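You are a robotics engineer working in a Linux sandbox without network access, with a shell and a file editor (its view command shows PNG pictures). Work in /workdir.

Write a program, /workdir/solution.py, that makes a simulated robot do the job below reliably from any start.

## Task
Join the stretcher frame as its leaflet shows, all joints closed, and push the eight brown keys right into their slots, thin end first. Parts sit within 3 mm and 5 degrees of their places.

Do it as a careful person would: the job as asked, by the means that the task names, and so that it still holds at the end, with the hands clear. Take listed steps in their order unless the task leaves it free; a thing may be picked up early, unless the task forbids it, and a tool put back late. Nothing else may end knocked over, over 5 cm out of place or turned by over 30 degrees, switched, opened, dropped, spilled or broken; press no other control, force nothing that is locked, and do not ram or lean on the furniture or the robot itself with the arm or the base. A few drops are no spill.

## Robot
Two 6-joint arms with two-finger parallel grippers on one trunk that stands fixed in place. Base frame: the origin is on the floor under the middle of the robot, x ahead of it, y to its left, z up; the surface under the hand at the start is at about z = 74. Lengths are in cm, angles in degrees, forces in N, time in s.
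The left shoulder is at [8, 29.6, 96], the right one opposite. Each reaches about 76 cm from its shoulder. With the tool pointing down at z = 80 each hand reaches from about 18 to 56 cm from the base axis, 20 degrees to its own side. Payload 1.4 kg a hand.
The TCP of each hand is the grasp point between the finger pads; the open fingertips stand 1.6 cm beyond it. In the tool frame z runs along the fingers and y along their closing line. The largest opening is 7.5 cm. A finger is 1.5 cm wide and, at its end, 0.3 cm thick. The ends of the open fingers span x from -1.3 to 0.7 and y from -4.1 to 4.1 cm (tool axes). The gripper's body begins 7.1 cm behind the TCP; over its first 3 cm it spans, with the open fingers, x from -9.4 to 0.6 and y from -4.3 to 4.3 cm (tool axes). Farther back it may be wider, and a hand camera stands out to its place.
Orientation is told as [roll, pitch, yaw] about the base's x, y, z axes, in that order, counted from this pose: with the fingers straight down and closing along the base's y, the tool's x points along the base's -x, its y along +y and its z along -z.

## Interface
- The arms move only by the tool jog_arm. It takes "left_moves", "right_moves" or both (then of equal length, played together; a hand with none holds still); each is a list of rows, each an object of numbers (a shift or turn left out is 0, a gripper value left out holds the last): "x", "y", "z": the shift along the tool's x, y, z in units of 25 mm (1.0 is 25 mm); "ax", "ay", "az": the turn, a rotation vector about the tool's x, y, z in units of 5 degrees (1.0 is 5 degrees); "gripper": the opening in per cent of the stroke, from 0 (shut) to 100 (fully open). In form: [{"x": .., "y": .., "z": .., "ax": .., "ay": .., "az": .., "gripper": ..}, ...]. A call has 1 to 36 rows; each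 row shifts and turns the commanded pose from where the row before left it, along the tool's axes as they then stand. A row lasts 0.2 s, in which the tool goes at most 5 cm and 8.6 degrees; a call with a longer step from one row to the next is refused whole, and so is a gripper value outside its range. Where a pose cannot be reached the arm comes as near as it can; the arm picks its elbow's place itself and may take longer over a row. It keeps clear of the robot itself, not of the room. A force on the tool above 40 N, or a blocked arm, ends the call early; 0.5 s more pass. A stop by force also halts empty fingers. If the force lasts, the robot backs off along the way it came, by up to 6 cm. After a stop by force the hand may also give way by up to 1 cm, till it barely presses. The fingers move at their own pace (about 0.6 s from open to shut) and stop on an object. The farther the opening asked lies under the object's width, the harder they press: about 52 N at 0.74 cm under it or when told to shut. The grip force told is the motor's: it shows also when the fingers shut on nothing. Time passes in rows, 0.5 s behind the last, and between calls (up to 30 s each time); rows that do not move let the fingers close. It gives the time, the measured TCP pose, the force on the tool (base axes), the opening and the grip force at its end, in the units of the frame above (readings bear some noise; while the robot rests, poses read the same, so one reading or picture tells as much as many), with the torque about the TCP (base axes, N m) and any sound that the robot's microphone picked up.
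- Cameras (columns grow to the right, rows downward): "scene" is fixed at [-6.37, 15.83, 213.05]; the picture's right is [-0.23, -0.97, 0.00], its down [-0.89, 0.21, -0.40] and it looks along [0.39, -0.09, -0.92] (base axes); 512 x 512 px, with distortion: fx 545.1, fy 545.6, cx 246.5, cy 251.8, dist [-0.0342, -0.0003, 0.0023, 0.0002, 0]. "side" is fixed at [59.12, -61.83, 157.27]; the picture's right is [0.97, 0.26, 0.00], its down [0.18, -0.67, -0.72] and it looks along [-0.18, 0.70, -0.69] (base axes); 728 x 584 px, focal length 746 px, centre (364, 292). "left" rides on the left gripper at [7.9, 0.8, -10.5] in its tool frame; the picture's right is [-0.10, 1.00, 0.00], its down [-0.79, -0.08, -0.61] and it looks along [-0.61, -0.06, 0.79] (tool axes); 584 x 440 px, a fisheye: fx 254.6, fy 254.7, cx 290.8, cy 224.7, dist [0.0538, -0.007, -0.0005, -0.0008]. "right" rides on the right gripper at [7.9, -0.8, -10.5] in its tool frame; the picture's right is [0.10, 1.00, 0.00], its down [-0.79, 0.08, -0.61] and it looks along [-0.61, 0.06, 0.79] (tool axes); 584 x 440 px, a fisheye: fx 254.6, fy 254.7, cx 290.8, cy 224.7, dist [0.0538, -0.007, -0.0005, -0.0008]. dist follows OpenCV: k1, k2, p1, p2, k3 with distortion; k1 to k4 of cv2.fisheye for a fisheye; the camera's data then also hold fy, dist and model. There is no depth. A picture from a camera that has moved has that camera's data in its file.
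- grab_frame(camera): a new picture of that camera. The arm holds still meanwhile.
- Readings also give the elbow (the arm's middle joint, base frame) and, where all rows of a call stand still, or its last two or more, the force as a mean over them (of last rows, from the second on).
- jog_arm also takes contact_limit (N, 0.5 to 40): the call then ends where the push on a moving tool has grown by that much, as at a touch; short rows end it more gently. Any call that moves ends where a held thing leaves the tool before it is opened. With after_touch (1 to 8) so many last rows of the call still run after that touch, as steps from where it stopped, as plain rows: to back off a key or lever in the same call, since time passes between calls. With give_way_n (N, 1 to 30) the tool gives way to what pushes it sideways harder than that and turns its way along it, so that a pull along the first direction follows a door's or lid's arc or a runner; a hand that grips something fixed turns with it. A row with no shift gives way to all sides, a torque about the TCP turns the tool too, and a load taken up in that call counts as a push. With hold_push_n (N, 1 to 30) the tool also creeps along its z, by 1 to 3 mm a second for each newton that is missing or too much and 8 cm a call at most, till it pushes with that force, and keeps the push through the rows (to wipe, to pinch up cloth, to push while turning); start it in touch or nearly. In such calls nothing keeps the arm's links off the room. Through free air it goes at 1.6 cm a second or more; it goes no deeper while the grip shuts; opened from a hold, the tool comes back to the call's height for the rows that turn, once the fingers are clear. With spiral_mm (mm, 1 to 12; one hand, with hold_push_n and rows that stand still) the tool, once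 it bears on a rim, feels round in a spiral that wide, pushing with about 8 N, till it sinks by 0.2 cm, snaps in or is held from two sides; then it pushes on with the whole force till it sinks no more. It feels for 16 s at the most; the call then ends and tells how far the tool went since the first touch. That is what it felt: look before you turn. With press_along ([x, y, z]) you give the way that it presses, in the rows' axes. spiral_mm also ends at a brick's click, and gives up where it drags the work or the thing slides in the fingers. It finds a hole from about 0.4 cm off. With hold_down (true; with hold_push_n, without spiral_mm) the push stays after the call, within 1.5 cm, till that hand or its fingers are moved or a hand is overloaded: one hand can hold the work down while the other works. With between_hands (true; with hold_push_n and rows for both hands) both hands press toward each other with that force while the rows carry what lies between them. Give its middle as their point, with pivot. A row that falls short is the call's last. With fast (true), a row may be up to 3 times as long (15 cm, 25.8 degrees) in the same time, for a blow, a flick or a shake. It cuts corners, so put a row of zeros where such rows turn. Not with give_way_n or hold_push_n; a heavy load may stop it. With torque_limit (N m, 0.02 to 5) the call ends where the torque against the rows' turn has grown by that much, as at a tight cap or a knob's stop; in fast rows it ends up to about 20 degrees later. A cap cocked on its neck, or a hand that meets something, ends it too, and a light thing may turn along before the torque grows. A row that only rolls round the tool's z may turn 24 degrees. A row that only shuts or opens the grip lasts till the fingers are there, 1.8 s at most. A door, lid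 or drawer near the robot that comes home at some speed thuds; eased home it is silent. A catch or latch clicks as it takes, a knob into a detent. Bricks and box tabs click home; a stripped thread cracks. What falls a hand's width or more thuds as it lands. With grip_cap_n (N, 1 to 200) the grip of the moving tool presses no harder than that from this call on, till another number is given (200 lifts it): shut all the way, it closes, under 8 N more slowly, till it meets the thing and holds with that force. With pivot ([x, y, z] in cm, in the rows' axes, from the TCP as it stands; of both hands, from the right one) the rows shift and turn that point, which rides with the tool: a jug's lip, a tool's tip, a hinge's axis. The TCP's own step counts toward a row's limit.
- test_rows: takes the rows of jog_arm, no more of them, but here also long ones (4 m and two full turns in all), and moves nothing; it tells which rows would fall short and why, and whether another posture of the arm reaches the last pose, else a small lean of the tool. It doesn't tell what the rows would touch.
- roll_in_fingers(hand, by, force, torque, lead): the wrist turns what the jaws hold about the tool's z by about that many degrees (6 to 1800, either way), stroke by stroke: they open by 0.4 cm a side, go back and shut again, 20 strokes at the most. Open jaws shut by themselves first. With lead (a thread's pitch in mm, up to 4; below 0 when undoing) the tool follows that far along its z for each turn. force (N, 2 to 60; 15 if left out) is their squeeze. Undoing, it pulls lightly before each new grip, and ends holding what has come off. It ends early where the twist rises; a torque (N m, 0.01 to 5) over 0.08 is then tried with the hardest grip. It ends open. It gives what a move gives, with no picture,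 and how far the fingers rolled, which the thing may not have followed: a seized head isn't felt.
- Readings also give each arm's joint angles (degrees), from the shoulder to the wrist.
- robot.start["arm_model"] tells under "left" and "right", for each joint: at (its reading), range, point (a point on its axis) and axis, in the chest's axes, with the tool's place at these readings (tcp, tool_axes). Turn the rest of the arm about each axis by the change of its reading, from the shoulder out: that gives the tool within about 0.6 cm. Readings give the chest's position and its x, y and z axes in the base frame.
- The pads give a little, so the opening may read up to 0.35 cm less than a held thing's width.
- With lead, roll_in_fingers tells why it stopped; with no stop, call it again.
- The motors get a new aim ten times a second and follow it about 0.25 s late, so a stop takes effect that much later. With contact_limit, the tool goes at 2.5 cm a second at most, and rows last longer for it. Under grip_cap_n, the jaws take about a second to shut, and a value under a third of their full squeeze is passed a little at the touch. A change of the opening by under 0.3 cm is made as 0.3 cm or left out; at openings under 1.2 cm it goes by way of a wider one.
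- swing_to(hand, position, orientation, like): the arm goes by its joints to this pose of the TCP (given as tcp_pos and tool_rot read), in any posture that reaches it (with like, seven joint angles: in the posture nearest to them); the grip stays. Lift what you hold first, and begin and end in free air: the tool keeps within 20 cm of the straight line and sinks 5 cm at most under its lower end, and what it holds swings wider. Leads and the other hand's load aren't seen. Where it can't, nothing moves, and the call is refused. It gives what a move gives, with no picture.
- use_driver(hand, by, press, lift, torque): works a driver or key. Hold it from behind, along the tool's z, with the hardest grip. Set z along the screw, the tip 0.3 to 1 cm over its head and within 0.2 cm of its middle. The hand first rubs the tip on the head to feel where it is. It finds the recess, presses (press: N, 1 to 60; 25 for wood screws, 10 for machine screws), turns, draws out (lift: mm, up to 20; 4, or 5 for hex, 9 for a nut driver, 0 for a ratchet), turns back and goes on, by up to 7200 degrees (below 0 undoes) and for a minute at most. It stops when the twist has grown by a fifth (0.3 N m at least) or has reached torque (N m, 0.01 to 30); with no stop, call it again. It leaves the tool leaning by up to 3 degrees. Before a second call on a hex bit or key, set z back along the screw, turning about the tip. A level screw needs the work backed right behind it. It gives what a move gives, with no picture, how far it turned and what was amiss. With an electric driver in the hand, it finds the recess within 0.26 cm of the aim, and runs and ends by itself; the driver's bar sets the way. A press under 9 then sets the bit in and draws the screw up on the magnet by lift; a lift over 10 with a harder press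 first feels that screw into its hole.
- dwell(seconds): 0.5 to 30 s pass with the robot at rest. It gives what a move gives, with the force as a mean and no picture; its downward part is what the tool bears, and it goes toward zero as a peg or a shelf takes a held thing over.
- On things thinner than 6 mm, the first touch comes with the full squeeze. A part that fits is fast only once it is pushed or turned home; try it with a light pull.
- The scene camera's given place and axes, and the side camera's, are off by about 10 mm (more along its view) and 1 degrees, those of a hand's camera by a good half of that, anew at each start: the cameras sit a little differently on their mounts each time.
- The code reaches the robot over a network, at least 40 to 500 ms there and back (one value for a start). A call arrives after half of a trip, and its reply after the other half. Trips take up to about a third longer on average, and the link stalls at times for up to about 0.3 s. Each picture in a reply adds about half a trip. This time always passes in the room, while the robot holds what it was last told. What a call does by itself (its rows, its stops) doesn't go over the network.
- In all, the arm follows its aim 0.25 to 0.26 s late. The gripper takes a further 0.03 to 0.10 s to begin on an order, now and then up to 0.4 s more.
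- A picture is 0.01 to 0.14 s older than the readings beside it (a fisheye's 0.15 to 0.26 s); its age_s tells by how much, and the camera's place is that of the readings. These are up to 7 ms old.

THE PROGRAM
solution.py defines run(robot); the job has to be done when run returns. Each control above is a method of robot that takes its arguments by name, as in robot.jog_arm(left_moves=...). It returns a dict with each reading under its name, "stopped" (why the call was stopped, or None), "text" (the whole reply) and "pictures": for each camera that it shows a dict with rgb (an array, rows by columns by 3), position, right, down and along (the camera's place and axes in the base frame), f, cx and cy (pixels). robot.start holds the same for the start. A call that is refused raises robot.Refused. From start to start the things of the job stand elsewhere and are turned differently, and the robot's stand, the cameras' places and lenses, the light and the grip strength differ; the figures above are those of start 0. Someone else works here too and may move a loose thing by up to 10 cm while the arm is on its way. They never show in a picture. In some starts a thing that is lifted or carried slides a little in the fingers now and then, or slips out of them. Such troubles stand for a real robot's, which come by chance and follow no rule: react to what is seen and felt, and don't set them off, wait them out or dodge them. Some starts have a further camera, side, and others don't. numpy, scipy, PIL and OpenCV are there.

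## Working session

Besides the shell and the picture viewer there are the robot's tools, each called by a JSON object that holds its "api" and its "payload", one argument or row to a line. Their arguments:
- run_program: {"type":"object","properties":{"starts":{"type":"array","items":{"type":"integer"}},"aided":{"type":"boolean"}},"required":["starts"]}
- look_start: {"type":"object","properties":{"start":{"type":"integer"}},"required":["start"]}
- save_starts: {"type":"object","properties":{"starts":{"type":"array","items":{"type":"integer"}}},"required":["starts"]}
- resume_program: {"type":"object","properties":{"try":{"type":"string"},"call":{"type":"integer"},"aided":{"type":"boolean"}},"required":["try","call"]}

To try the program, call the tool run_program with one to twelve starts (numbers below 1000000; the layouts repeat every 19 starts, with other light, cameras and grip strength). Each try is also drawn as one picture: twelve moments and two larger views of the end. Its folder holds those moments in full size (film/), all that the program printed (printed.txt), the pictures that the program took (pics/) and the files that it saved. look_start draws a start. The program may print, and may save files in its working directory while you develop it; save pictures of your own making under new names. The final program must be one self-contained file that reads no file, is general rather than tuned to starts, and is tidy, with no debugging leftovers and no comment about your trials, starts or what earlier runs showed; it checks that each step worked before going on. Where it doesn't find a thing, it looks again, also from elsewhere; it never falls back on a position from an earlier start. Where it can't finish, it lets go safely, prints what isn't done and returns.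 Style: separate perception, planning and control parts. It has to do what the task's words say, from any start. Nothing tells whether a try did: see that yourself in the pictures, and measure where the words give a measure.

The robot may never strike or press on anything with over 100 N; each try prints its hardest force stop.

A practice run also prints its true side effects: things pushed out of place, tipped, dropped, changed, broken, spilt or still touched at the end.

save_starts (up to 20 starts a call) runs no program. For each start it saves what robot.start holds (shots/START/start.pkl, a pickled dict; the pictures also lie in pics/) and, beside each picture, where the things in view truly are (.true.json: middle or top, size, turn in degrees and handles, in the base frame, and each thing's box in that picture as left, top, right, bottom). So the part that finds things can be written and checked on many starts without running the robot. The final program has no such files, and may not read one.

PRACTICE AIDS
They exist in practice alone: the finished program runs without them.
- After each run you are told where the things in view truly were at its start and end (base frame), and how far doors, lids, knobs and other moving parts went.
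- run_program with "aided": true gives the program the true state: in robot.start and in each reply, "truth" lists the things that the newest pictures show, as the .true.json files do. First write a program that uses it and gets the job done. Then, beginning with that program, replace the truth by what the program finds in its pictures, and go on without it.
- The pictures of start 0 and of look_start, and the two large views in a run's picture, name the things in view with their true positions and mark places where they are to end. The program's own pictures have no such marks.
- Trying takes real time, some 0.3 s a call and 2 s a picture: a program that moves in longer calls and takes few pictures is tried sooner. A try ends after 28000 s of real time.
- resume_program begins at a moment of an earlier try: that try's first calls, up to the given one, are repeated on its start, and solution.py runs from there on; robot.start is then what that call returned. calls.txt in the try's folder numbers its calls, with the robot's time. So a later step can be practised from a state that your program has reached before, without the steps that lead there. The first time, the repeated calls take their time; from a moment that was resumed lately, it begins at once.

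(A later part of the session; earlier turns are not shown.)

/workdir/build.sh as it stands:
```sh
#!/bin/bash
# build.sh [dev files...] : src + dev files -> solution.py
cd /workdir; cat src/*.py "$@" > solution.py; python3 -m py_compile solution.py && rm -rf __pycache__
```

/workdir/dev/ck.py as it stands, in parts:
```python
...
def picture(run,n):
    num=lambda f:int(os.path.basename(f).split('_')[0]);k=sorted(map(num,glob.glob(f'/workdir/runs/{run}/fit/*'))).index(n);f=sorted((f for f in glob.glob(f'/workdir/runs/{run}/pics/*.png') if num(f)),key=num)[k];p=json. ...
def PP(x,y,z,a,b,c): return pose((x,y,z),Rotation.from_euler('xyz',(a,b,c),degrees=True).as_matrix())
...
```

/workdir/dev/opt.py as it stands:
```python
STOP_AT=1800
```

{"api": "run_program", "payload": {
  "starts": [62,63,64,65,66,67,68,69,70,71,72,73]
}}

```text
start 62: the program ran to its end; ended at 512 s after 285 calls; force stops 0; side effects: frame right is still touched; frame back is still touched; picture: runs/037_start62/film.png
truly, at the start (base frame, cm): stamped stretcher bar middle [69.1, -4.3, 75.7], turned 99.0 degrees; long stretcher bar middle [30.4, -2.4, 75.7], turned 88.0 degrees; short stretcher bar middle [54.7, 20.3, 75.7], turned 92.0 degrees; short stretcher bar middle [44.7, 30.9, 75.7], turned 92.0 degrees; cross brace middle [52.6, 3.3, 75.7], turned 142.0 degrees; canvas key middle [40.7, -23.6, 75.9], turned -156.0 degrees; canvas key middle [44.0, -30.9, 75.9], turned -156.0 degrees; canvas key middle [45.5, -21.5, 75.9], turned -156.0 degrees; canvas key middle [48.7, -28.8, 75.9], turned -156.0 degrees; canvas key middle [50.2, -19.4, 75.9], turned -156.0 degrees; canvas key middle [53.5, -26.7, 75.9], turned -156.0 degrees; canvas key middle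 [55.0, -17.3, 75.9], turned -156.0 degrees; canvas key middle [58.2, -24.6, 75.9], turned -156.0 degrees; key rest middle [49.7, -24.5, 74.8], turned -66.0 degrees; dipper cup middle [34.0, 41.5, 75.7], turned 90.0 degrees; dipper cup middle [42.0, 41.5, 75.7], turned 90.0 degrees
truly, at the end (base frame, cm): stamped stretcher bar middle [53.8, 14.9, 75.7], turned -95.0 degrees; long stretcher bar middle [54.1, -37.8, 75.7], turned 0.0 degrees; short stretcher bar middle [65.3, 23.5, 75.7], turned 92.0 degrees; short stretcher bar middle [46.5, 33.7, 75.7], turned -93.0 degrees; cross brace middle [37.7, -10.4, 75.7], turned 90.0 degrees; canvas key middle [40.6, -23.6, 75.9], turned -157.0 degrees; canvas key middle [43.7, -31.0, 75.9], turned -157.0 degrees; canvas key middle [45.4, -21.6, 75.9], turned -157.0 degrees; canvas key middle [48.5, -28.9, 75.9], turned -157.0 degrees; canvas key middle [50.1, -19.6, 75.9], turned -157.0 degrees; canvas key middle [53.3, -26.9, 75.9], turned -157.0 degrees; canvas key middle [54.9, -17.5, 75.9], turned -157.0 degrees; canvas key middle [58.1, -24.8, 75.9], turned -157.0 degrees; dipper cup middle [42.0, 41.5, 75.7], turned 90.0 degrees; dipper cup middle [34.0, 41.5, 75.7], turned 90.0 degrees; top clamp middle [49.5, 49.5, 75.1], turned -90.0 degrees
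Stopped: the arm would be stretched
Not done: the frame is not joined, and the keys are not in.

start 63: the program ran to its end; ended at 1546 s after 948 calls; force stops 0; side effects: none; picture: runs/037_start63/film.png
truly, at the start (base frame, cm): stamped stretcher bar middle [66.9, 24.5, 75.7], turned 98.0 degrees; long stretcher bar middle [33.9, 18.3, 75.7], turned 89.0 degrees; short stretcher bar middle [53.2, 30.2, 75.7], turned -28.0 degrees; short stretcher bar middle [37.5, 44.5, 75.7], turned 76.0 degrees; cross brace middle [45.4, 11.0, 75.7], turned -52.0 degrees; canvas key middle [35.9, -13.0, 75.9], turned -159.0 degrees; canvas key middle [38.7, -20.5, 75.9], turned -159.0 degrees; canvas key middle [40.8, -11.2, 75.9], turned -159.0 degrees; canvas key middle [43.6, -18.7, 75.9], turned -159.0 degrees; canvas key middle [45.6, -9.3, 75.9], turned -159.0 degrees; canvas key middle [48.4, -16.8, 75.9], turned -159.0 degrees; canvas key middle [50.5, -7.5, 75.9], turned -159.0 degrees; canvas key middle [53.3, -15.0, 75.9], turned -159.0 degrees; green small tube middle [49.4, -40.4, 75.4], turned -90.0 degrees; paint box middle [48.8, -47.0, 75.3], turned -90.0 degrees; yellow small tube middle [49.4, -53.6, 75.4], turned 90.0 degrees
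truly, at the end (base frame, cm): stamped stretcher bar middle [51.0, 26.3, 75.7], turned -90.0 degrees; long stretcher bar middle [34.2, 26.3, 75.7], turned 90.0 degrees; short stretcher bar middle [42.6, 44.7, 75.7], turned -90.0 degrees; short stretcher bar middle [42.5, 7.9, 75.7], turned 90.0 degrees; cross brace middle [42.6, 26.3, 75.7], turned -90.0 degrees; canvas key middle [35.9, 39.5, 75.7], turned 90.0 degrees; canvas key middle [38.2, -16.0, 75.2], turned 149.0 degrees; canvas key middle [35.8, 13.1, 75.7], turned 90.0 degrees; canvas key middle [39.5, 43.0, 75.7], turned 1.0 degrees; canvas key middle [49.3, 13.1, 75.7], turned -89.0 degrees; canvas key middle [39.3, 9.6, 75.7], turned 178.0 degrees; canvas key middle [49.3, 39.4, 75.7], turned -89.0 degrees; canvas key middle [45.7, 9.6, 75.7], turned 180.0 degrees; dipper cup middle [34.0, 56.5, 75.7], turned 90.0 degrees; head rail middle [34.0, 68.5, 74.6], turned -90.0 degrees; dipper cup middle [42.0, 56.5, 75.7], turned 90.0 degrees
Not done: 1 of the keys are not right in.

start 64: the program ran to its end; ended at 1843 s after 991 calls; force stops 0; side effects: none; picture: runs/037_start64/film.png
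truly, at the start (base frame, cm): stamped stretcher bar middle [64.6, -0.4, 75.7], turned 100.0 degrees; long stretcher bar middle [31.4, 14.6, 75.7], turned 93.0 degrees; short stretcher bar middle [39.6, 47.5, 75.7], turned 125.0 degrees; short stretcher bar middle [52.6, 12.4, 75.7], turned -25.0 degrees; cross brace middle [59.8, 40.8, 75.7], turned -109.0 degrees; canvas key middle [38.2, -10.6, 75.9], turned 180.0 degrees; canvas key middle [38.2, -18.6, 75.9], turned 180.0 degrees; canvas key middle [43.4, -10.6, 75.9], turned 180.0 degrees; canvas key middle [43.4, -18.6, 75.9], turned 180.0 degrees; canvas key middle [48.6, -10.7, 75.9], turned 180.0 degrees; canvas key middle [48.6, -18.7, 75.9], turned 180.0 degrees; canvas key middle [53.8, -10.7, 75.9], turned 180.0 degrees; canvas key middle [53.8, -18.7, 75.9], turned 180.0 degrees; key rest middle [46.0, -15.1, 74.8], turned -90.0 degrees; green small tube middle [49.4, -35.4, 75.4], turned -90.0 degrees; black small tube middle [54.6, -35.4, 75.4], turned -90.0 degrees
truly, at the end (base frame, cm): stamped stretcher bar middle [51.1, 29.9, 75.7], turned -89.0 degrees; long stretcher bar middle [34.3, 29.5, 75.7], turned 91.0 degrees; short stretcher bar middle [42.3, 48.1, 75.7], turned -88.0 degrees; short stretcher bar middle [43.1, 11.3, 75.7], turned 92.0 degrees; cross brace middle [42.7, 29.7, 75.7], turned -88.0 degrees; canvas key middle [36.3, 16.4, 75.7], turned 91.0 degrees; canvas key middle [39.9, 12.9, 75.7], turned -179.0 degrees; canvas key middle [49.7, 16.7, 75.7], turned -89.0 degrees; canvas key middle [39.1, 46.3, 75.7], turned 3.0 degrees; canvas key middle [49.2, 43.1, 75.7], turned -89.0 degrees; canvas key middle [46.3, 13.1, 75.7], turned -178.0 degrees; canvas key middle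 [35.7, 42.7, 75.7], turned 91.0 degrees; canvas key middle [45.5, 46.5, 75.7], turned 2.0 degrees; dipper cup middle [34.0, 61.5, 75.7], turned 90.0 degrees; dipper cup middle [42.0, 61.5, 75.7], turned 90.0 degrees; head rail middle [34.0, 73.5, 74.6], turned -90.0 degrees

start 65: the program ran to its end; ended at 1560 s after 882 calls; force stops 0; side effects: none; picture: runs/037_start65/film.png
truly, at the start (base frame, cm): stamped stretcher bar middle [67.5, -0.2, 75.7], turned -73.0 degrees; long stretcher bar middle [35.0, 3.0, 75.7], turned 91.0 degrees; short stretcher bar middle [48.1, 29.3, 75.7], turned 157.0 degrees; short stretcher bar middle [49.3, 8.8, 75.7], turned 31.0 degrees; cross brace middle [65.0, 30.5, 75.7], turned 22.0 degrees; canvas key middle [43.7, -25.1, 75.9], turned -180.0 degrees; canvas key middle [43.7, -33.1, 75.9], turned -180.0 degrees; canvas key middle [48.9, -25.1, 75.9], turned -180.0 degrees; canvas key middle [48.9, -33.1, 75.9], turned -180.0 degrees; canvas key middle [54.1, -25.1, 75.9], turned -180.0 degrees; canvas key middle [54.1, -33.1, 75.9], turned -180.0 degrees; canvas key middle [59.3, -25.1, 75.9], turned -180.0 degrees; canvas key middle [59.3, -33.1, 75.9], turned -180.0 degrees; key rest middle [51.5, -29.5, 74.8], turned -90.0 degrees; green small tube middle [54.4, -50.4, 75.4], turned -90.0 degrees; black small tube middle [59.6, -50.4, 75.4], turned -90.0 degrees
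truly, at the end (base frame, cm): stamped stretcher bar middle [56.4, 2.3, 75.7], turned -88.0 degrees; long stretcher bar middle [39.6, 1.6, 75.7], turned 92.0 degrees; short stretcher bar middle [47.2, 20.4, 75.7], turned -87.0 degrees; short stretcher bar middle [48.7, -16.4, 75.7], turned 92.0 degrees; cross brace middle [48.0, 2.0, 75.7], turned 93.0 degrees; canvas key middle [41.9, -11.5, 75.7], turned 93.0 degrees; canvas key middle [45.5, -14.9, 75.7], turned -180.0 degrees; canvas key middle [55.0, -11.0, 75.7], turned -87.0 degrees; canvas key middle [44.0, 18.5, 75.7], turned 3.0 degrees; canvas key middle [54.1, 15.4, 75.7], turned -87.0 degrees; canvas key middle [51.8, -14.6, 75.7], turned -177.0 degrees; canvas key middle [40.7, 14.8, 75.7], turned 92.0 degrees; canvas key middle [50.4, 18.8, 75.7], turned 3.0 degrees; dipper cup middle [39.0, 46.5, 75.7], turned 90.0 degrees; head rail middle [39.0, 58.5, 74.6], turned -90.0 degrees; star knob middle [46.5, 55.0, 74.7], turned 90.0 degrees

start 66: the program ran to its end; ended at 1748 s after 1045 calls; force stops 0; side effects: none; picture: runs/037_start66/film.png
truly, at the start (base frame, cm): stamped stretcher bar middle [64.3, 7.3, 75.7], turned 91.0 degrees; long stretcher bar middle [31.5, 17.7, 75.7], turned 93.0 degrees; short stretcher bar middle [47.3, 15.2, 75.7], turned 73.0 degrees; short stretcher bar middle [43.2, 47.9, 75.7], turned 102.0 degrees; cross brace middle [57.3, 39.2, 75.7], turned 76.0 degrees; canvas key middle [33.5, -15.3, 75.9], turned -174.0 degrees; canvas key middle [34.4, -23.3, 75.9], turned -174.0 degrees; canvas key middle [38.7, -14.8, 75.9], turned -174.0 degrees; canvas key middle [39.5, -22.8, 75.9], turned -174.0 degrees; canvas key middle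 [43.9, -14.3, 75.9], turned -174.0 degrees; canvas key middle [44.7, -22.2, 75.9], turned -174.0 degrees; canvas key middle [49.1, -13.7, 75.9], turned -174.0 degrees; canvas key middle [49.9, -21.7, 75.9], turned -174.0 degrees; paint box middle [48.8, -47.0, 75.3], turned -90.0 degrees; green small tube middle [49.4, -40.4, 75.4], turned -90.0 degrees; yellow small tube middle [49.4, -53.6, 75.4], turned 90.0 degrees
truly, at the end (base frame, cm): stamped stretcher bar middle [51.1, 26.2, 75.7], turned -86.0 degrees; long stretcher bar middle [34.3, 24.9, 75.7], turned 94.0 degrees; short stretcher bar middle [44.1, 7.2, 75.7], turned 94.0 degrees; short stretcher bar middle [41.3, 43.9, 75.7], turned -86.0 degrees; cross brace middle [42.7, 25.5, 75.7], turned 94.0 degrees; canvas key middle [35.1, 38.2, 75.7], turned 94.0 degrees; canvas key middle [44.6, 42.4, 75.7], turned 5.0 degrees; canvas key middle [37.1, 11.9, 75.7], turned 95.0 degrees; canvas key middle [38.3, 41.9, 75.7], turned 6.0 degrees; canvas key middle [50.4, 12.9, 75.7], turned -86.0 degrees; canvas key middle [40.8, 8.6, 75.7], turned -177.0 degrees; canvas key middle [48.4, 39.2, 75.7], turned -87.0 degrees; canvas key middle [47.2, 9.1, 75.7], turned -175.0 degrees; dipper cup middle [34.0, 56.5, 75.7], turned 90.0 degrees; head rail middle [34.0, 68.5, 74.6], turned -90.0 degrees; dipper cup middle [42.0, 56.5, 75.7], turned 90.0 degrees

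start 67: the program ran to its end; ended at 1531 s after 917 calls; force stops 0; side effects: none; picture: runs/037_start67/film.png
truly, at the start (base frame, cm): stamped stretcher bar middle [65.2, -2.1, 75.7], turned -80.0 degrees; long stretcher bar middle [42.9, 13.4, 75.7], turned 79.0 degrees; short stretcher bar middle [43.2, 38.6, 75.7], turned -89.0 degrees; short stretcher bar middle [40.1, 45.8, 75.7], turned 94.0 degrees; cross brace middle [72.9, 43.8, 75.7], turned 77.0 degrees; canvas key middle [34.8, -12.1, 75.9], turned 179.0 degrees; canvas key middle [34.8, -20.1, 75.9], turned 179.0 degrees; canvas key middle [40.0, -12.2, 75.9], turned 179.0 degrees; canvas key middle [40.0, -20.2, 75.9], turned 179.0 degrees; canvas key middle [45.2, -12.2, 75.9], turned 179.0 degrees; canvas key middle [45.2, -20.2, 75.9], turned 179.0 degrees; canvas key middle [50.4, -12.3, 75.9], turned 179.0 degrees; canvas key middle [50.4, -20.3, 75.9], turned 179.0 degrees; key rest middle [42.6, -16.6, 74.8], turned -91.0 degrees; green small tube middle [49.4, -40.4, 75.4], turned -90.0 degrees
truly, at the end (base frame, cm): stamped stretcher bar middle [51.1, 24.0, 75.7], turned -88.0 degrees; long stretcher bar middle [34.2, 23.6, 75.7], turned 92.0 degrees; short stretcher bar middle [42.1, 42.2, 75.7], turned -88.0 degrees; short stretcher bar middle [43.1, 5.4, 75.7], turned 92.0 degrees; cross brace middle [42.6, 23.8, 75.7], turned 92.0 degrees; canvas key middle [35.6, 36.8, 75.7], turned 91.0 degrees; canvas key middle [39.0, 40.4, 75.7], turned 3.0 degrees; canvas key middle [36.3, 10.4, 75.7], turned 91.0 degrees; canvas key middle [39.9, 7.1, 75.7], turned -180.0 degrees; canvas key middle [49.0, 37.2, 75.7], turned -89.0 degrees; canvas key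 middle [46.3, 7.3, 75.7], turned -178.0 degrees; canvas key middle [49.8, 10.8, 75.7], turned -89.0 degrees; canvas key middle [45.4, 40.6, 75.7], turned 2.0 degrees; dipper cup middle [34.0, 56.5, 75.7], turned 90.0 degrees; head rail middle [34.0, 68.5, 74.6], turned -90.0 degrees; dipper cup middle [42.0, 56.5, 75.7], turned 90.0 degrees

start 68: the program ran to its end; ended at 1600 s after 1020 calls; force stops 0; side effects: none; picture: runs/037_start68/film.png
truly, at the start (base frame, cm): stamped stretcher bar middle [64.0, 10.1, 75.7], turned -79.0 degrees; long stretcher bar middle [34.3, -6.2, 75.7], turned 92.0 degrees; short stretcher bar middle [37.1, 39.2, 75.7], turned 165.0 degrees; short stretcher bar middle [49.3, 15.5, 75.7], turned 134.0 degrees; cross brace middle [58.5, 41.9, 75.7], turned 19.0 degrees; canvas key middle [43.7, -15.1, 75.9], turned 180.0 degrees; canvas key middle [43.7, -23.1, 75.9], turned -180.0 degrees; canvas key middle [48.9, -15.1, 75.9], turned 180.0 degrees; canvas key middle [48.9, -23.1, 75.9], turned -180.0 degrees; canvas key middle [54.1, -15.1, 75.9], turned 180.0 degrees; canvas key middle [54.1, -23.1, 75.9], turned -180.0 degrees; canvas key middle [59.3, -15.1, 75.9], turned 180.0 degrees; canvas key middle [59.3, -23.1, 75.9], turned -180.0 degrees; dipper cup middle [39.0, 56.5, 75.7], turned 90.0 degrees; dipper cup middle [47.0, 56.5, 75.7], turned 90.0 degrees; key rest middle [51.5, -19.5, 74.8], turned -90.0 degrees
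truly, at the end (base frame, cm): stamped stretcher bar middle [56.3, 28.4, 75.7], turned -91.0 degrees; long stretcher bar middle [39.4, 28.8, 75.7], turned 89.0 degrees; short stretcher bar middle [48.2, 47.0, 75.7], turned -91.0 degrees; short stretcher bar middle [47.6, 10.2, 75.7], turned 89.0 degrees; cross brace middle [47.9, 28.6, 75.7], turned 89.0 degrees; canvas key middle [41.0, 15.6, 75.7], turned 89.0 degrees; canvas key middle [44.5, 12.0, 75.7], turned 178.0 degrees; canvas key middle [54.4, 15.3, 75.7], turned -91.0 degrees; canvas key middle [45.0, 45.3, 75.7], turned 2.0 degrees; canvas key middle [54.8, 41.7, 75.7], turned -91.0 degrees; canvas key middle [50.8, 11.9, 75.7], turned 179.0 degrees; canvas key middle [41.4, 42.0, 75.7], turned 89.0 degrees; canvas key middle [51.4, 45.3, 75.7], turned -1.0 degrees; dipper cup middle [39.0, 56.5, 75.7], turned 90.0 degrees; head rail middle [39.0, 68.5, 74.6], turned -90.0 degrees; dipper cup middle [47.0, 56.5, 75.7], turned 90.0 degrees

start 69: the program ran to its end; ended at 1713 s after 961 calls; force stops 0; side effects: none; picture: runs/037_start69/film.png
truly, at the start (base frame, cm): stamped stretcher bar middle [55.9, 17.9, 75.7], turned -94.0 degrees; long stretcher bar middle [27.6, 24.7, 75.7], turned 90.0 degrees; short stretcher bar middle [40.8, 21.0, 75.7], turned -65.0 degrees; short stretcher bar middle [49.5, 51.7, 75.7], turned 121.0 degrees; cross brace middle [40.7, 37.6, 75.7], turned 101.0 degrees; canvas key middle [40.6, -10.8, 75.9], turned 180.0 degrees; canvas key middle [40.6, -18.8, 75.9], turned 180.0 degrees; canvas key middle [45.8, -10.9, 75.9], turned 180.0 degrees; canvas key middle [45.8, -18.9, 75.9], turned 180.0 degrees; canvas key middle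 [51.0, -10.9, 75.9], turned 180.0 degrees; canvas key middle [51.0, -18.9, 75.9], turned 180.0 degrees; canvas key middle [56.2, -10.9, 75.9], turned 180.0 degrees; canvas key middle [56.2, -18.9, 75.9], turned 180.0 degrees; paint box middle [43.8, -42.0, 75.3], turned -90.0 degrees; yellow small tube middle [44.4, -48.6, 75.4], turned 90.0 degrees; green small tube middle [44.4, -35.4, 75.4], turned -90.0 degrees
truly, at the end (base frame, cm): stamped stretcher bar middle [46.2, 29.8, 75.7], turned -88.0 degrees; long stretcher bar middle [29.3, 29.3, 75.7], turned 92.0 degrees; short stretcher bar middle [37.1, 47.9, 75.7], turned -88.0 degrees; short stretcher bar middle [38.5, 11.2, 75.7], turned 92.0 degrees; cross brace middle [37.8, 29.6, 75.7], turned 92.0 degrees; canvas key middle [44.0, 43.0, 75.7], turned -89.0 degrees; canvas key middle [41.6, 13.0, 75.7], turned -178.0 degrees; canvas key middle [45.0, 16.5, 75.7], turned -88.0 degrees; canvas key middle [35.3, 12.8, 75.7], turned -179.0 degrees; canvas key middle [31.5, 16.2, 75.7], turned 92.0 degrees; canvas key middle [34.0, 46.1, 75.7], turned 4.0 degrees; canvas key middle [30.6, 42.5, 75.7], turned 92.0 degrees; canvas key middle [40.3, 46.4, 75.7], turned 2.0 degrees; dipper cup middle [29.0, 61.5, 75.7], turned 90.0 degrees; dipper cup middle [37.0, 61.5, 75.7], turned 90.0 degrees; head rail middle [29.0, 73.5, 74.6], turned -90.0 degrees

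start 70: the program ran to its end; ended at 2758 s after 1509 calls; force stops 0; side effects: none; picture: runs/037_start70/film.png
truly, at the start (base frame, cm): stamped stretcher bar middle [67.3, -15.2, 75.7], turned 90.0 degrees; long stretcher bar middle [35.2, -0.3, 75.7], turned 90.0 degrees; short stretcher bar middle [50.1, 33.5, 75.7], turned -10.0 degrees; short stretcher bar middle [45.3, -0.6, 75.7], turned 30.0 degrees; cross brace middle [63.2, 32.3, 75.7], turned 8.0 degrees; canvas key middle [44.4, -23.0, 75.9], turned 176.0 degrees; canvas key middle [43.9, -31.0, 75.9], turned 176.0 degrees; canvas key middle [49.6, -23.4, 75.9], turned 176.0 degrees; canvas key middle [49.1, -31.4, 75.9], turned 176.0 degrees; canvas key middle [54.8, -23.8, 75.9], turned 176.0 degrees; canvas key middle [54.2, -31.8, 75.9], turned 176.0 degrees; canvas key middle [60.0, -24.1, 75.9], turned 176.0 degrees; canvas key middle [59.4, -32.1, 75.9], turned 176.0 degrees; key rest middle [51.9, -28.0, 74.8], turned -94.0 degrees; green small tube middle [54.4, -50.4, 75.4], turned -90.0 degrees; black small tube middle [59.6, -50.4, 75.4], turned -90.0 degrees
truly, at the end (base frame, cm): stamped stretcher bar middle [72.5, 2.5, 75.7], turned -96.0 degrees; long stretcher bar middle [52.6, 2.0, 75.7], turned 83.0 degrees; short stretcher bar middle [65.9, 21.7, 75.7], turned -96.0 degrees; short stretcher bar middle [62.0, -14.8, 75.7], turned 83.0 degrees; cross brace middle [64.1, 3.4, 75.7], turned 84.0 degrees; canvas key middle [44.4, -23.0, 75.9], turned 176.0 degrees; canvas key middle [43.9, -31.0, 75.9], turned 176.0 degrees; canvas key middle [49.6, -23.4, 75.9], turned 176.0 degrees; canvas key middle [49.1, -31.4, 75.9], turned 176.0 degrees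; canvas key middle [54.8, -23.8, 75.9], turned 176.0 degrees; canvas key middle [54.2, -31.8, 75.9], turned 176.0 degrees; canvas key middle [60.0, -24.1, 75.9], turned 176.0 degrees; canvas key middle [59.4, -32.1, 75.9], turned 176.0 degrees; dipper cup middle [39.0, 46.5, 75.7], turned 90.0 degrees; head rail middle [39.0, 58.5, 74.6], turned -90.0 degrees; star knob middle [46.5, 55.0, 74.7], turned 90.0 degrees
Stopped: a joint does not close
Not done: the frame is not joined, and the keys are not in.

start 71: the program ran to its end; ended at 1849 s after 1032 calls; force stops 0; side effects: none; picture: runs/037_start71/film.png
truly, at the start (base frame, cm): stamped stretcher bar middle [62.6, 10.1, 75.7], turned -92.0 degrees; long stretcher bar middle [31.0, 9.9, 75.7], turned 92.0 degrees; short stretcher bar middle [47.4, -0.1, 75.7], turned 63.0 degrees; short stretcher bar middle [45.4, 30.0, 75.7], turned 121.0 degrees; cross brace middle [48.4, 19.1, 75.7], turned -100.0 degrees; canvas key middle [39.8, -18.7, 75.9], turned -174.0 degrees; canvas key middle [40.7, -26.7, 75.9], turned -174.0 degrees; canvas key middle [45.0, -18.2, 75.9], turned -174.0 degrees; canvas key middle [45.9, -26.1, 75.9], turned -174.0 degrees; canvas key middle [50.2, -17.6, 75.9], turned -174.0 degrees; canvas key middle [51.1, -25.5, 75.9], turned -174.0 degrees; canvas key middle [55.3, -17.0, 75.9], turned -174.0 degrees; canvas key middle [56.2, -24.9, 75.9], turned -174.0 degrees; key rest middle [48.1, -22.3, 74.8], turned -84.0 degrees; green small tube middle [49.4, -45.4, 75.4], turned -90.0 degrees; dipper cup middle [34.0, 51.5, 75.7], turned 90.0 degrees
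truly, at the end (base frame, cm): stamped stretcher bar middle [51.5, 25.1, 75.7], turned -88.0 degrees; long stretcher bar middle [34.7, 24.6, 75.7], turned 92.0 degrees; short stretcher bar middle [43.7, 6.5, 75.7], turned 92.0 degrees; short stretcher bar middle [42.6, 43.2, 75.7], turned -88.0 degrees; cross brace middle [43.1, 24.8, 75.7], turned -88.0 degrees; canvas key middle [36.8, 11.5, 75.7], turned 91.0 degrees; canvas key middle [40.5, 8.1, 75.7], turned -179.0 degrees; canvas key middle [50.2, 11.9, 75.7], turned -88.0 degrees; canvas key middle [36.0, 37.8, 75.7], turned 92.0 degrees; canvas key middle [49.3, 38.3, 75.7], turned -87.0 degrees; canvas key middle [46.8, 8.3, 75.7], turned -178.0 degrees; canvas key middle [45.8, 41.7, 75.7], turned -178.0 degrees; canvas key middle [39.4, 41.4, 75.7], turned 3.0 degrees; dipper cup middle [34.0, 51.5, 75.7], turned 90.0 degrees; head rail middle [34.0, 63.5, 74.6], turned -90.0 degrees; dipper cup middle [42.0, 51.5, 75.7], turned 90.0 degrees

start 72: the program ran to its end; ended at 1567 s after 1001 calls; force stops 0; side effects: none; picture: runs/037_start72/film.png
truly, at the start (base frame, cm): stamped stretcher bar middle [64.7, 14.9, 75.7], turned -91.0 degrees; long stretcher bar middle [59.1, 28.1, 75.7], turned 92.0 degrees; short stretcher bar middle [38.5, 28.9, 75.7], turned -15.0 degrees; short stretcher bar middle [48.5, 27.9, 75.7], turned 166.0 degrees; cross brace middle [72.9, 24.8, 75.7], turned -177.0 degrees; canvas key middle [38.5, -9.6, 75.9], turned -177.0 degrees; canvas key middle [39.0, -17.5, 75.9], turned -177.0 degrees; canvas key middle [43.7, -9.3, 75.9], turned -177.0 degrees; canvas key middle [44.1, -17.3, 75.9], turned -177.0 degrees; canvas key middle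 [48.9, -9.0, 75.9], turned -177.0 degrees; canvas key middle [49.3, -17.0, 75.9], turned -177.0 degrees; canvas key middle [54.1, -8.8, 75.9], turned -177.0 degrees; canvas key middle [54.5, -16.8, 75.9], turned -177.0 degrees; dipper cup middle [39.0, 61.5, 75.7], turned 90.0 degrees; dipper cup middle [47.0, 61.5, 75.7], turned 90.0 degrees; paint box middle [53.8, -42.0, 75.3], turned -90.0 degrees
truly, at the end (base frame, cm): stamped stretcher bar middle [56.3, 29.4, 75.7], turned -89.0 degrees; long stretcher bar middle [39.4, 29.4, 75.7], turned 91.0 degrees; short stretcher bar middle [48.1, 11.0, 75.7], turned 90.0 degrees; short stretcher bar middle [47.7, 47.8, 75.7], turned -90.0 degrees; cross brace middle [47.9, 29.5, 75.7], turned -90.0 degrees; canvas key middle [41.0, 42.6, 75.7], turned 90.0 degrees; canvas key middle [50.9, 46.2, 75.7], turned 0.0 degrees; canvas key middle [41.3, 16.3, 75.7], turned 90.0 degrees; canvas key middle [44.6, 46.1, 75.7], turned 1.0 degrees; canvas key middle [54.7, 16.3, 75.7], turned -90.0 degrees; canvas key middle [44.9, 12.7, 75.7], turned 180.0 degrees; canvas key middle [54.5, 42.7, 75.7], turned -89.0 degrees; canvas key middle [51.3, 12.8, 75.7], turned -179.0 degrees; dipper cup middle [39.0, 61.5, 75.7], turned 90.0 degrees; dipper cup middle [47.0, 61.5, 75.7], turned 90.0 degrees; head rail middle [39.0, 73.5, 74.6], turned -90.0 degrees

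start 73: the program ran to its end; ended at 1602 s after 924 calls; force stops 0; side effects: none; picture: runs/037_start73/film.png
truly, at the start (base frame, cm): stamped stretcher bar middle [70.5, -4.1, 75.7], turned -92.0 degrees; long stretcher bar middle [43.0, -5.2, 75.7], turned -93.0 degrees; short stretcher bar middle [56.1, 21.3, 75.7], turned -161.0 degrees; short stretcher bar middle [54.5, -11.9, 75.7], turned -24.0 degrees; cross brace middle [71.7, 24.3, 75.7], turned -109.0 degrees; canvas key middle [43.4, -30.9, 75.9], turned 178.0 degrees; canvas key middle [43.2, -38.9, 75.9], turned 178.0 degrees; canvas key middle [48.6, -31.0, 75.9], turned 178.0 degrees; canvas key middle [48.4, -39.0, 75.9], turned 178.0 degrees; canvas key middle [53.8, -31.2, 75.9], turned 178.0 degrees; canvas key middle [53.6, -39.2, 75.9], turned 178.0 degrees; canvas key middle [59.0, -31.4, 75.9], turned 178.0 degrees; canvas key middle [58.8, -39.4, 75.9], turned 178.0 degrees; key rest middle [51.1, -35.5, 74.8], turned -92.0 degrees; green small tube middle [54.4, -55.4, 75.4], turned -90.0 degrees
truly, at the end (base frame, cm): stamped stretcher bar middle [57.9, -4.1, 75.7], turned -92.0 degrees; long stretcher bar middle [41.1, -3.5, 75.7], turned 88.0 degrees; short stretcher bar middle [50.3, 14.6, 75.7], turned -92.0 degrees; short stretcher bar middle [48.8, -22.2, 75.7], turned 88.0 degrees; cross brace middle [49.5, -3.8, 75.7], turned -92.0 degrees; canvas key middle [42.4, -16.7, 75.7], turned 87.0 degrees; canvas key middle [45.6, -20.3, 75.7], turned 178.0 degrees; canvas key middle [55.7, -17.2, 75.7], turned -92.0 degrees; canvas key middle [47.0, 13.0, 75.7], turned -2.0 degrees; canvas key middle [56.7, 9.2, 75.7], turned -93.0 degrees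; canvas key middle [52.0, -20.6, 75.7], turned 179.0 degrees; canvas key middle [43.4, 9.6, 75.7], turned 87.0 degrees; canvas key middle [53.4, 12.8, 75.7], turned -4.0 degrees; head rail middle [39.0, 53.5, 74.6], turned -90.0 degrees; dipper cup middle [39.0, 41.5, 75.7], turned 90.0 degrees; star knob middle [46.5, 50.0, 74.7], turned 90.0 degrees
```

View /workdir/runs/037_start62/film.png

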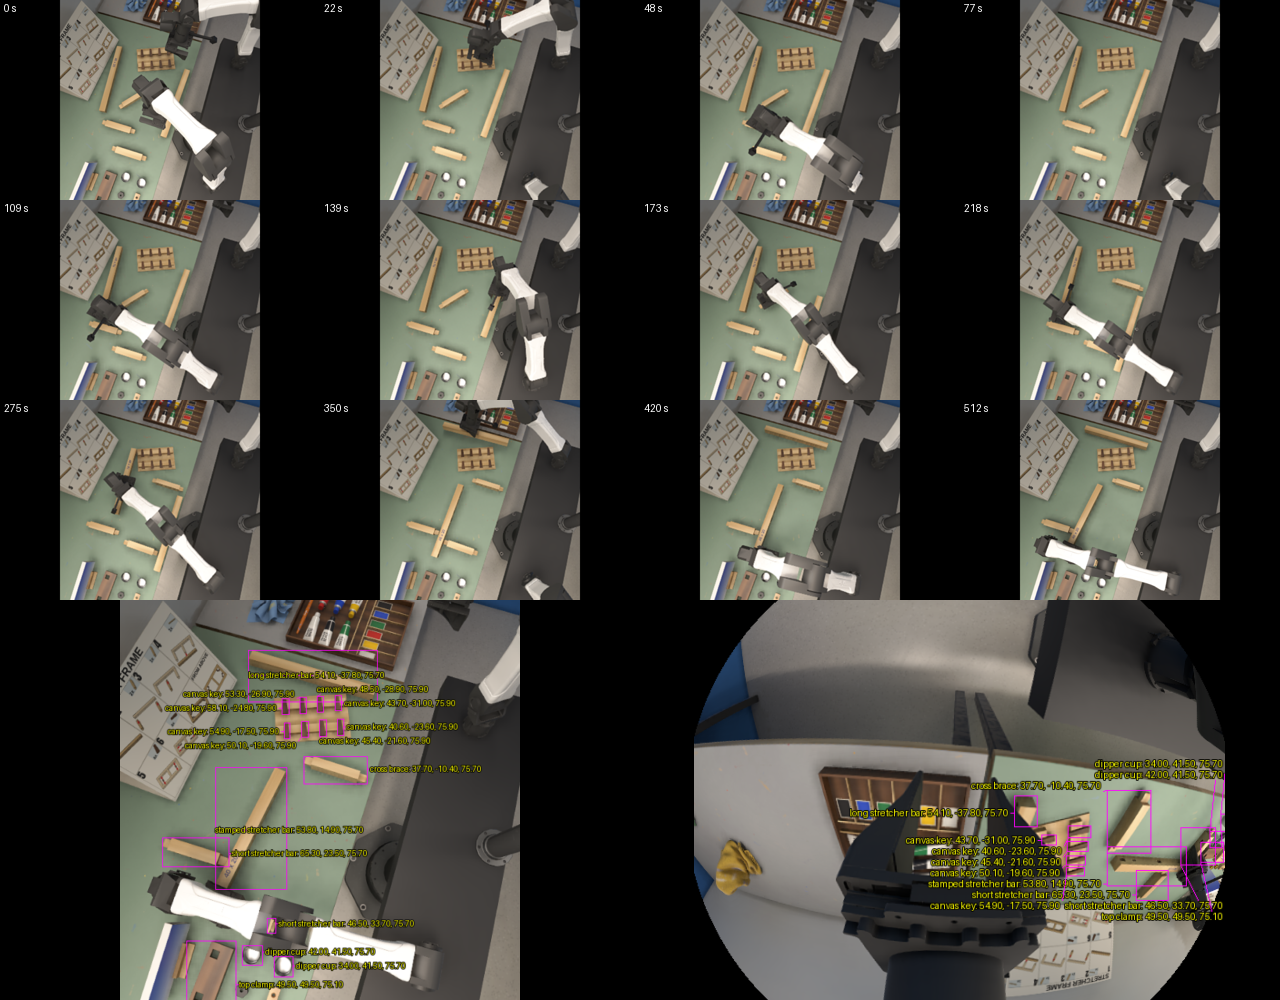

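```bash
cd /workdir; cat dev/m.py; ls runs/037_start62/pics | grep png | tr '\n' ' '; tail -50 runs/037_start62/calls.txt | tr '\n' ';'
```

```text
import sys,glob,cv2,numpy as np
# m.py run cols scale n1 n2 ... [crop=x0,y0,x1,y1] -> pics/m.png (fit pictures)
run=glob.glob('/workdir/runs/'+sys.argv[1])[0];cols=int(sys.argv[2]);sc=float(sys.argv[3]);ims=[];crop=None
args=sys.argv[4:]
if args[-1].startswith('crop='): crop=list(map(int,args.pop()[5:].split(',')))
for n in args:
    im=cv2.imread(glob.glob(f'{run}/fit/{int(n):03d}_*')[0])
    if crop: im=im[2*crop[1]:2*crop[3],2*crop[0]:2*crop[2]]
    im=cv2.resize(im,None,fx=sc,fy=sc,interpolation=cv2.INTER_AREA if sc<1 else cv2.INTER_CUBIC);cv2.putText(im,n,(5,20),0,.7,(0,255,255),2);ims.append(im)
H=max(i.shape[0] for i in ims);W=max(i.shape[1] for i in ims)
ims=[cv2.copyMakeBorder(i,0,H-i.shape[0],0,W-i.shape[1],0) for i in ims]
while len(ims)%cols: ims.append(np.zeros_like(ims[0]))
cv2.imwrite('/workdir/pics/m.png',np.vstack([np.hstack(ims[i:i+cols]) for i in range(0,len(ims),cols)]))
000_left.png 000_right.png 000_scene.png 000_side.png 004_scene.png 007_right.png 010_right.png 013_right.png 017_left.png 020_left.png 023_left.png 025_left.png 030_right.png 035_left.png 039_right.png 043_left.png 046_left.png 048_left.png 051_left.png 053_left.png 055_left.png 058_scene.png 061_left.png 066_left.png 069_left.png 075_left.png 078_left.png 087_left.png 089_left.png 096_left.png 098_left.png 105_left.png 107_left.png 114_left.png 116_left.png 119_left.png 125_left.png 129_right.png 131_right.png 137_right.png 141_left.png 145_left.png 152_left.png 154_left.png 162_left.png 164_left.png 171_left.png 174_left.png 181_left.png 185_right.png 187_right.png 192_right.png 195_right.png 202_right.png 206_left.png 212_left.png 214_left.png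 220_left.png 223_left.png 227_left.png 234_left.png 236_left.png 243_left.png 245_left.png 253_left.png 257_left.png 267_left.png 271_left.png 275_left.png 279_left.png 283_left.png 295_left.png 301_left.png 305_left.png 310_left.png 318_left.png 321_left.png 323_left.png 236 457.1 s jog_arm;237 458.0 s jog_arm;238 458.9 s jog_arm;239 459.1 s grab_frame;240 460.4 s jog_arm;241 461.2 s jog_arm;242 462.1 s jog_arm;243 462.3 s grab_frame;244 463.5 s jog_arm;245 464.4 s jog_arm;246 465.2 s jog_arm;247 465.4 s grab_frame;248 467.6 s jog_arm;249 470.0 s jog_arm;250 471.2 s jog_arm;251 472.6 s jog_arm;252 474.0 s jog_arm;253 475.3 s jog_arm;254 476.6 s jog_arm;255 477.8 s jog_arm;256 479.1 s jog_arm;257 480.9 s jog_arm;258 481.0 s grab_frame;259 482.9 s jog_arm;260 483.9 s jog_arm;261 485.0 s jog_arm;262 485.9 s jog_arm;263 487.0 s jog_arm;264 487.2 s grab_frame;265 488.5 s jog_arm;266 489.6 s jog_arm;267 490.6 s jog_arm;268 490.8 s grab_frame;269 492.1 s jog_arm;270 493.0 s jog_arm;271 493.9 s jog_arm;272 494.1 s grab_frame;273 496.4 s jog_arm;274 498.3 s jog_arm;275 499.6 s jog_arm;276 500.9 s jog_arm;277 502.2 s jog_arm;278 503.5 s jog_arm;279 505.2 s jog_arm;280 505.4 s grab_frame;281 507.3 s jog_arm;282 509.0 s jog_arm;283 509.2 s grab_frame;284 511.2 s jog_arm;285 511.4 s grab_frame;
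```

View /workdir/runs/037_start70/film.png

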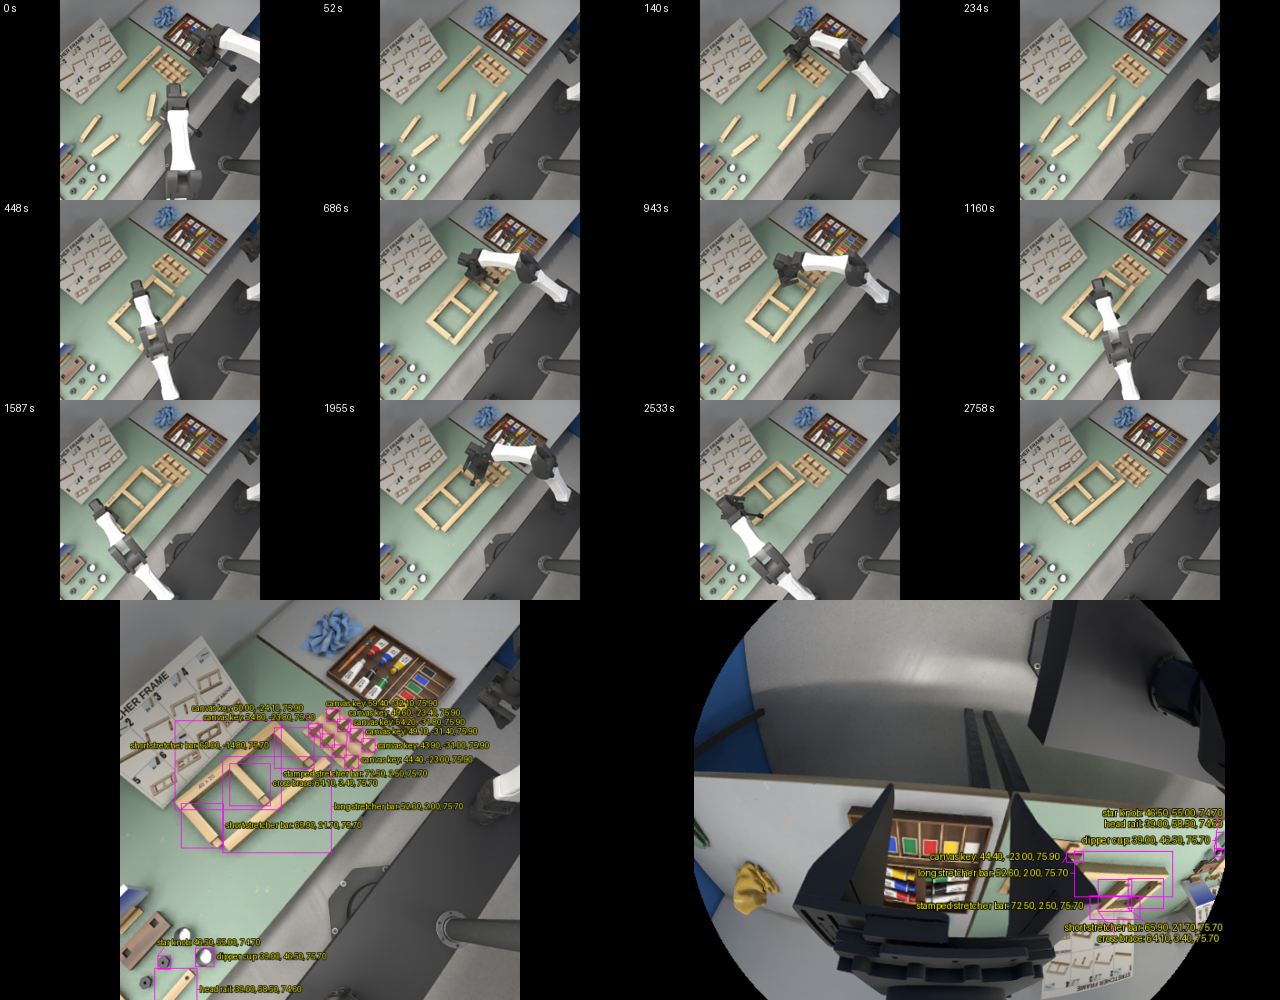

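```bash
cd /workdir && cat > dev/pm.py <<'E'
import sys,glob,cv2,numpy as np
# pm.py run cols scale n1 n2 ... [crop=..] -> pics/m.png (plain pictures; n = nearest picture number)
run=glob.glob('/workdir/runs/'+sys.argv[1])[0];cols=int(sys.argv[2]);sc=float(sys.argv[3]);ims=[];crop=None
args=sys.argv[4:]
if args[-1].startswith('crop='): crop=list(map(int,args.pop()[5:].split(',')))
fs={int(f.split('/')[-1].split('_')[0]):f for f in glob.glob(run+'/pics/*.png')}
for n in args:
    k=min(fs,key=lambda k:abs(k-int(n)));im=cv2.imread(fs[k])
    if crop: im=im[crop[1]:crop[3],crop[0]:crop[2]]
    im=cv2.resize(im,None,fx=sc,fy=sc,interpolation=cv2.INTER_AREA if sc<1 else cv2.INTER_CUBIC);cv2.putText(im,str(k),(5,20),0,.7,(0,255,255),2);ims.append(im)
H=max(i.shape[0] for i in ims);W=max(i.shape[1] for i in ims)
ims=[cv2.copyMakeBorder(i,0,H-i.shape[0],0,W-i.shape[1],0) for i in ims]
while len(ims)%cols: ims.append(np.zeros_like(ims[0]))
cv2.imwrite('/workdir/pics/m.png',np.vstack([np.hstack(ims[i:i+cols]) for i in range(0,len(ims),cols)]))
E
python3 dev/pm.py 037_start62 4 0.66 245 253 257 267 271 279 283 295 301 310 318 323; cat runs/037_start62/pics/323_left.json | head -c 600
```

```text
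{"position": [42.52, 34.44, 87.17], "right": [0.1416, 0.9899, -0.0031], "down": [0.9101, -0.129, 0.3938], "along": [0.3894, -0.0586, -0.9192], "f": 254.6, "cx": 290.8, "cy": 224.7, "fy": 254.7, "dist": [0.0538, -0.007, -0.0005, -0.0008], "model": "fisheye", "age_s": 0.232}
```

View /workdir/pics/m.png

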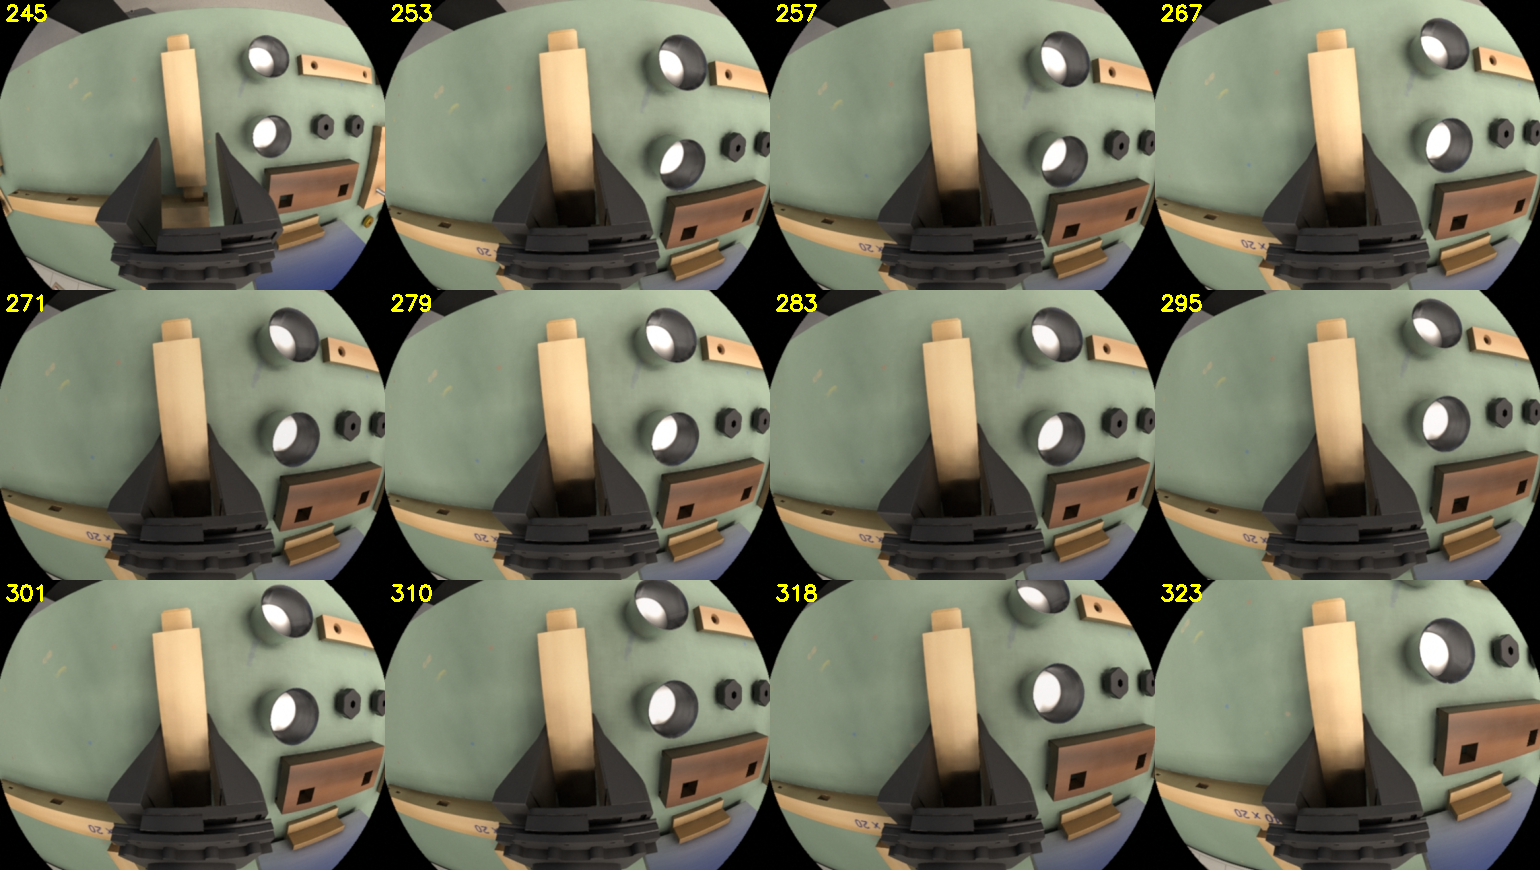

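```bash
cd /workdir && cp solution.py dev/solution_037.py && ./build.sh dev/harness.py dev/opt.py
```

```text
(no output)
```

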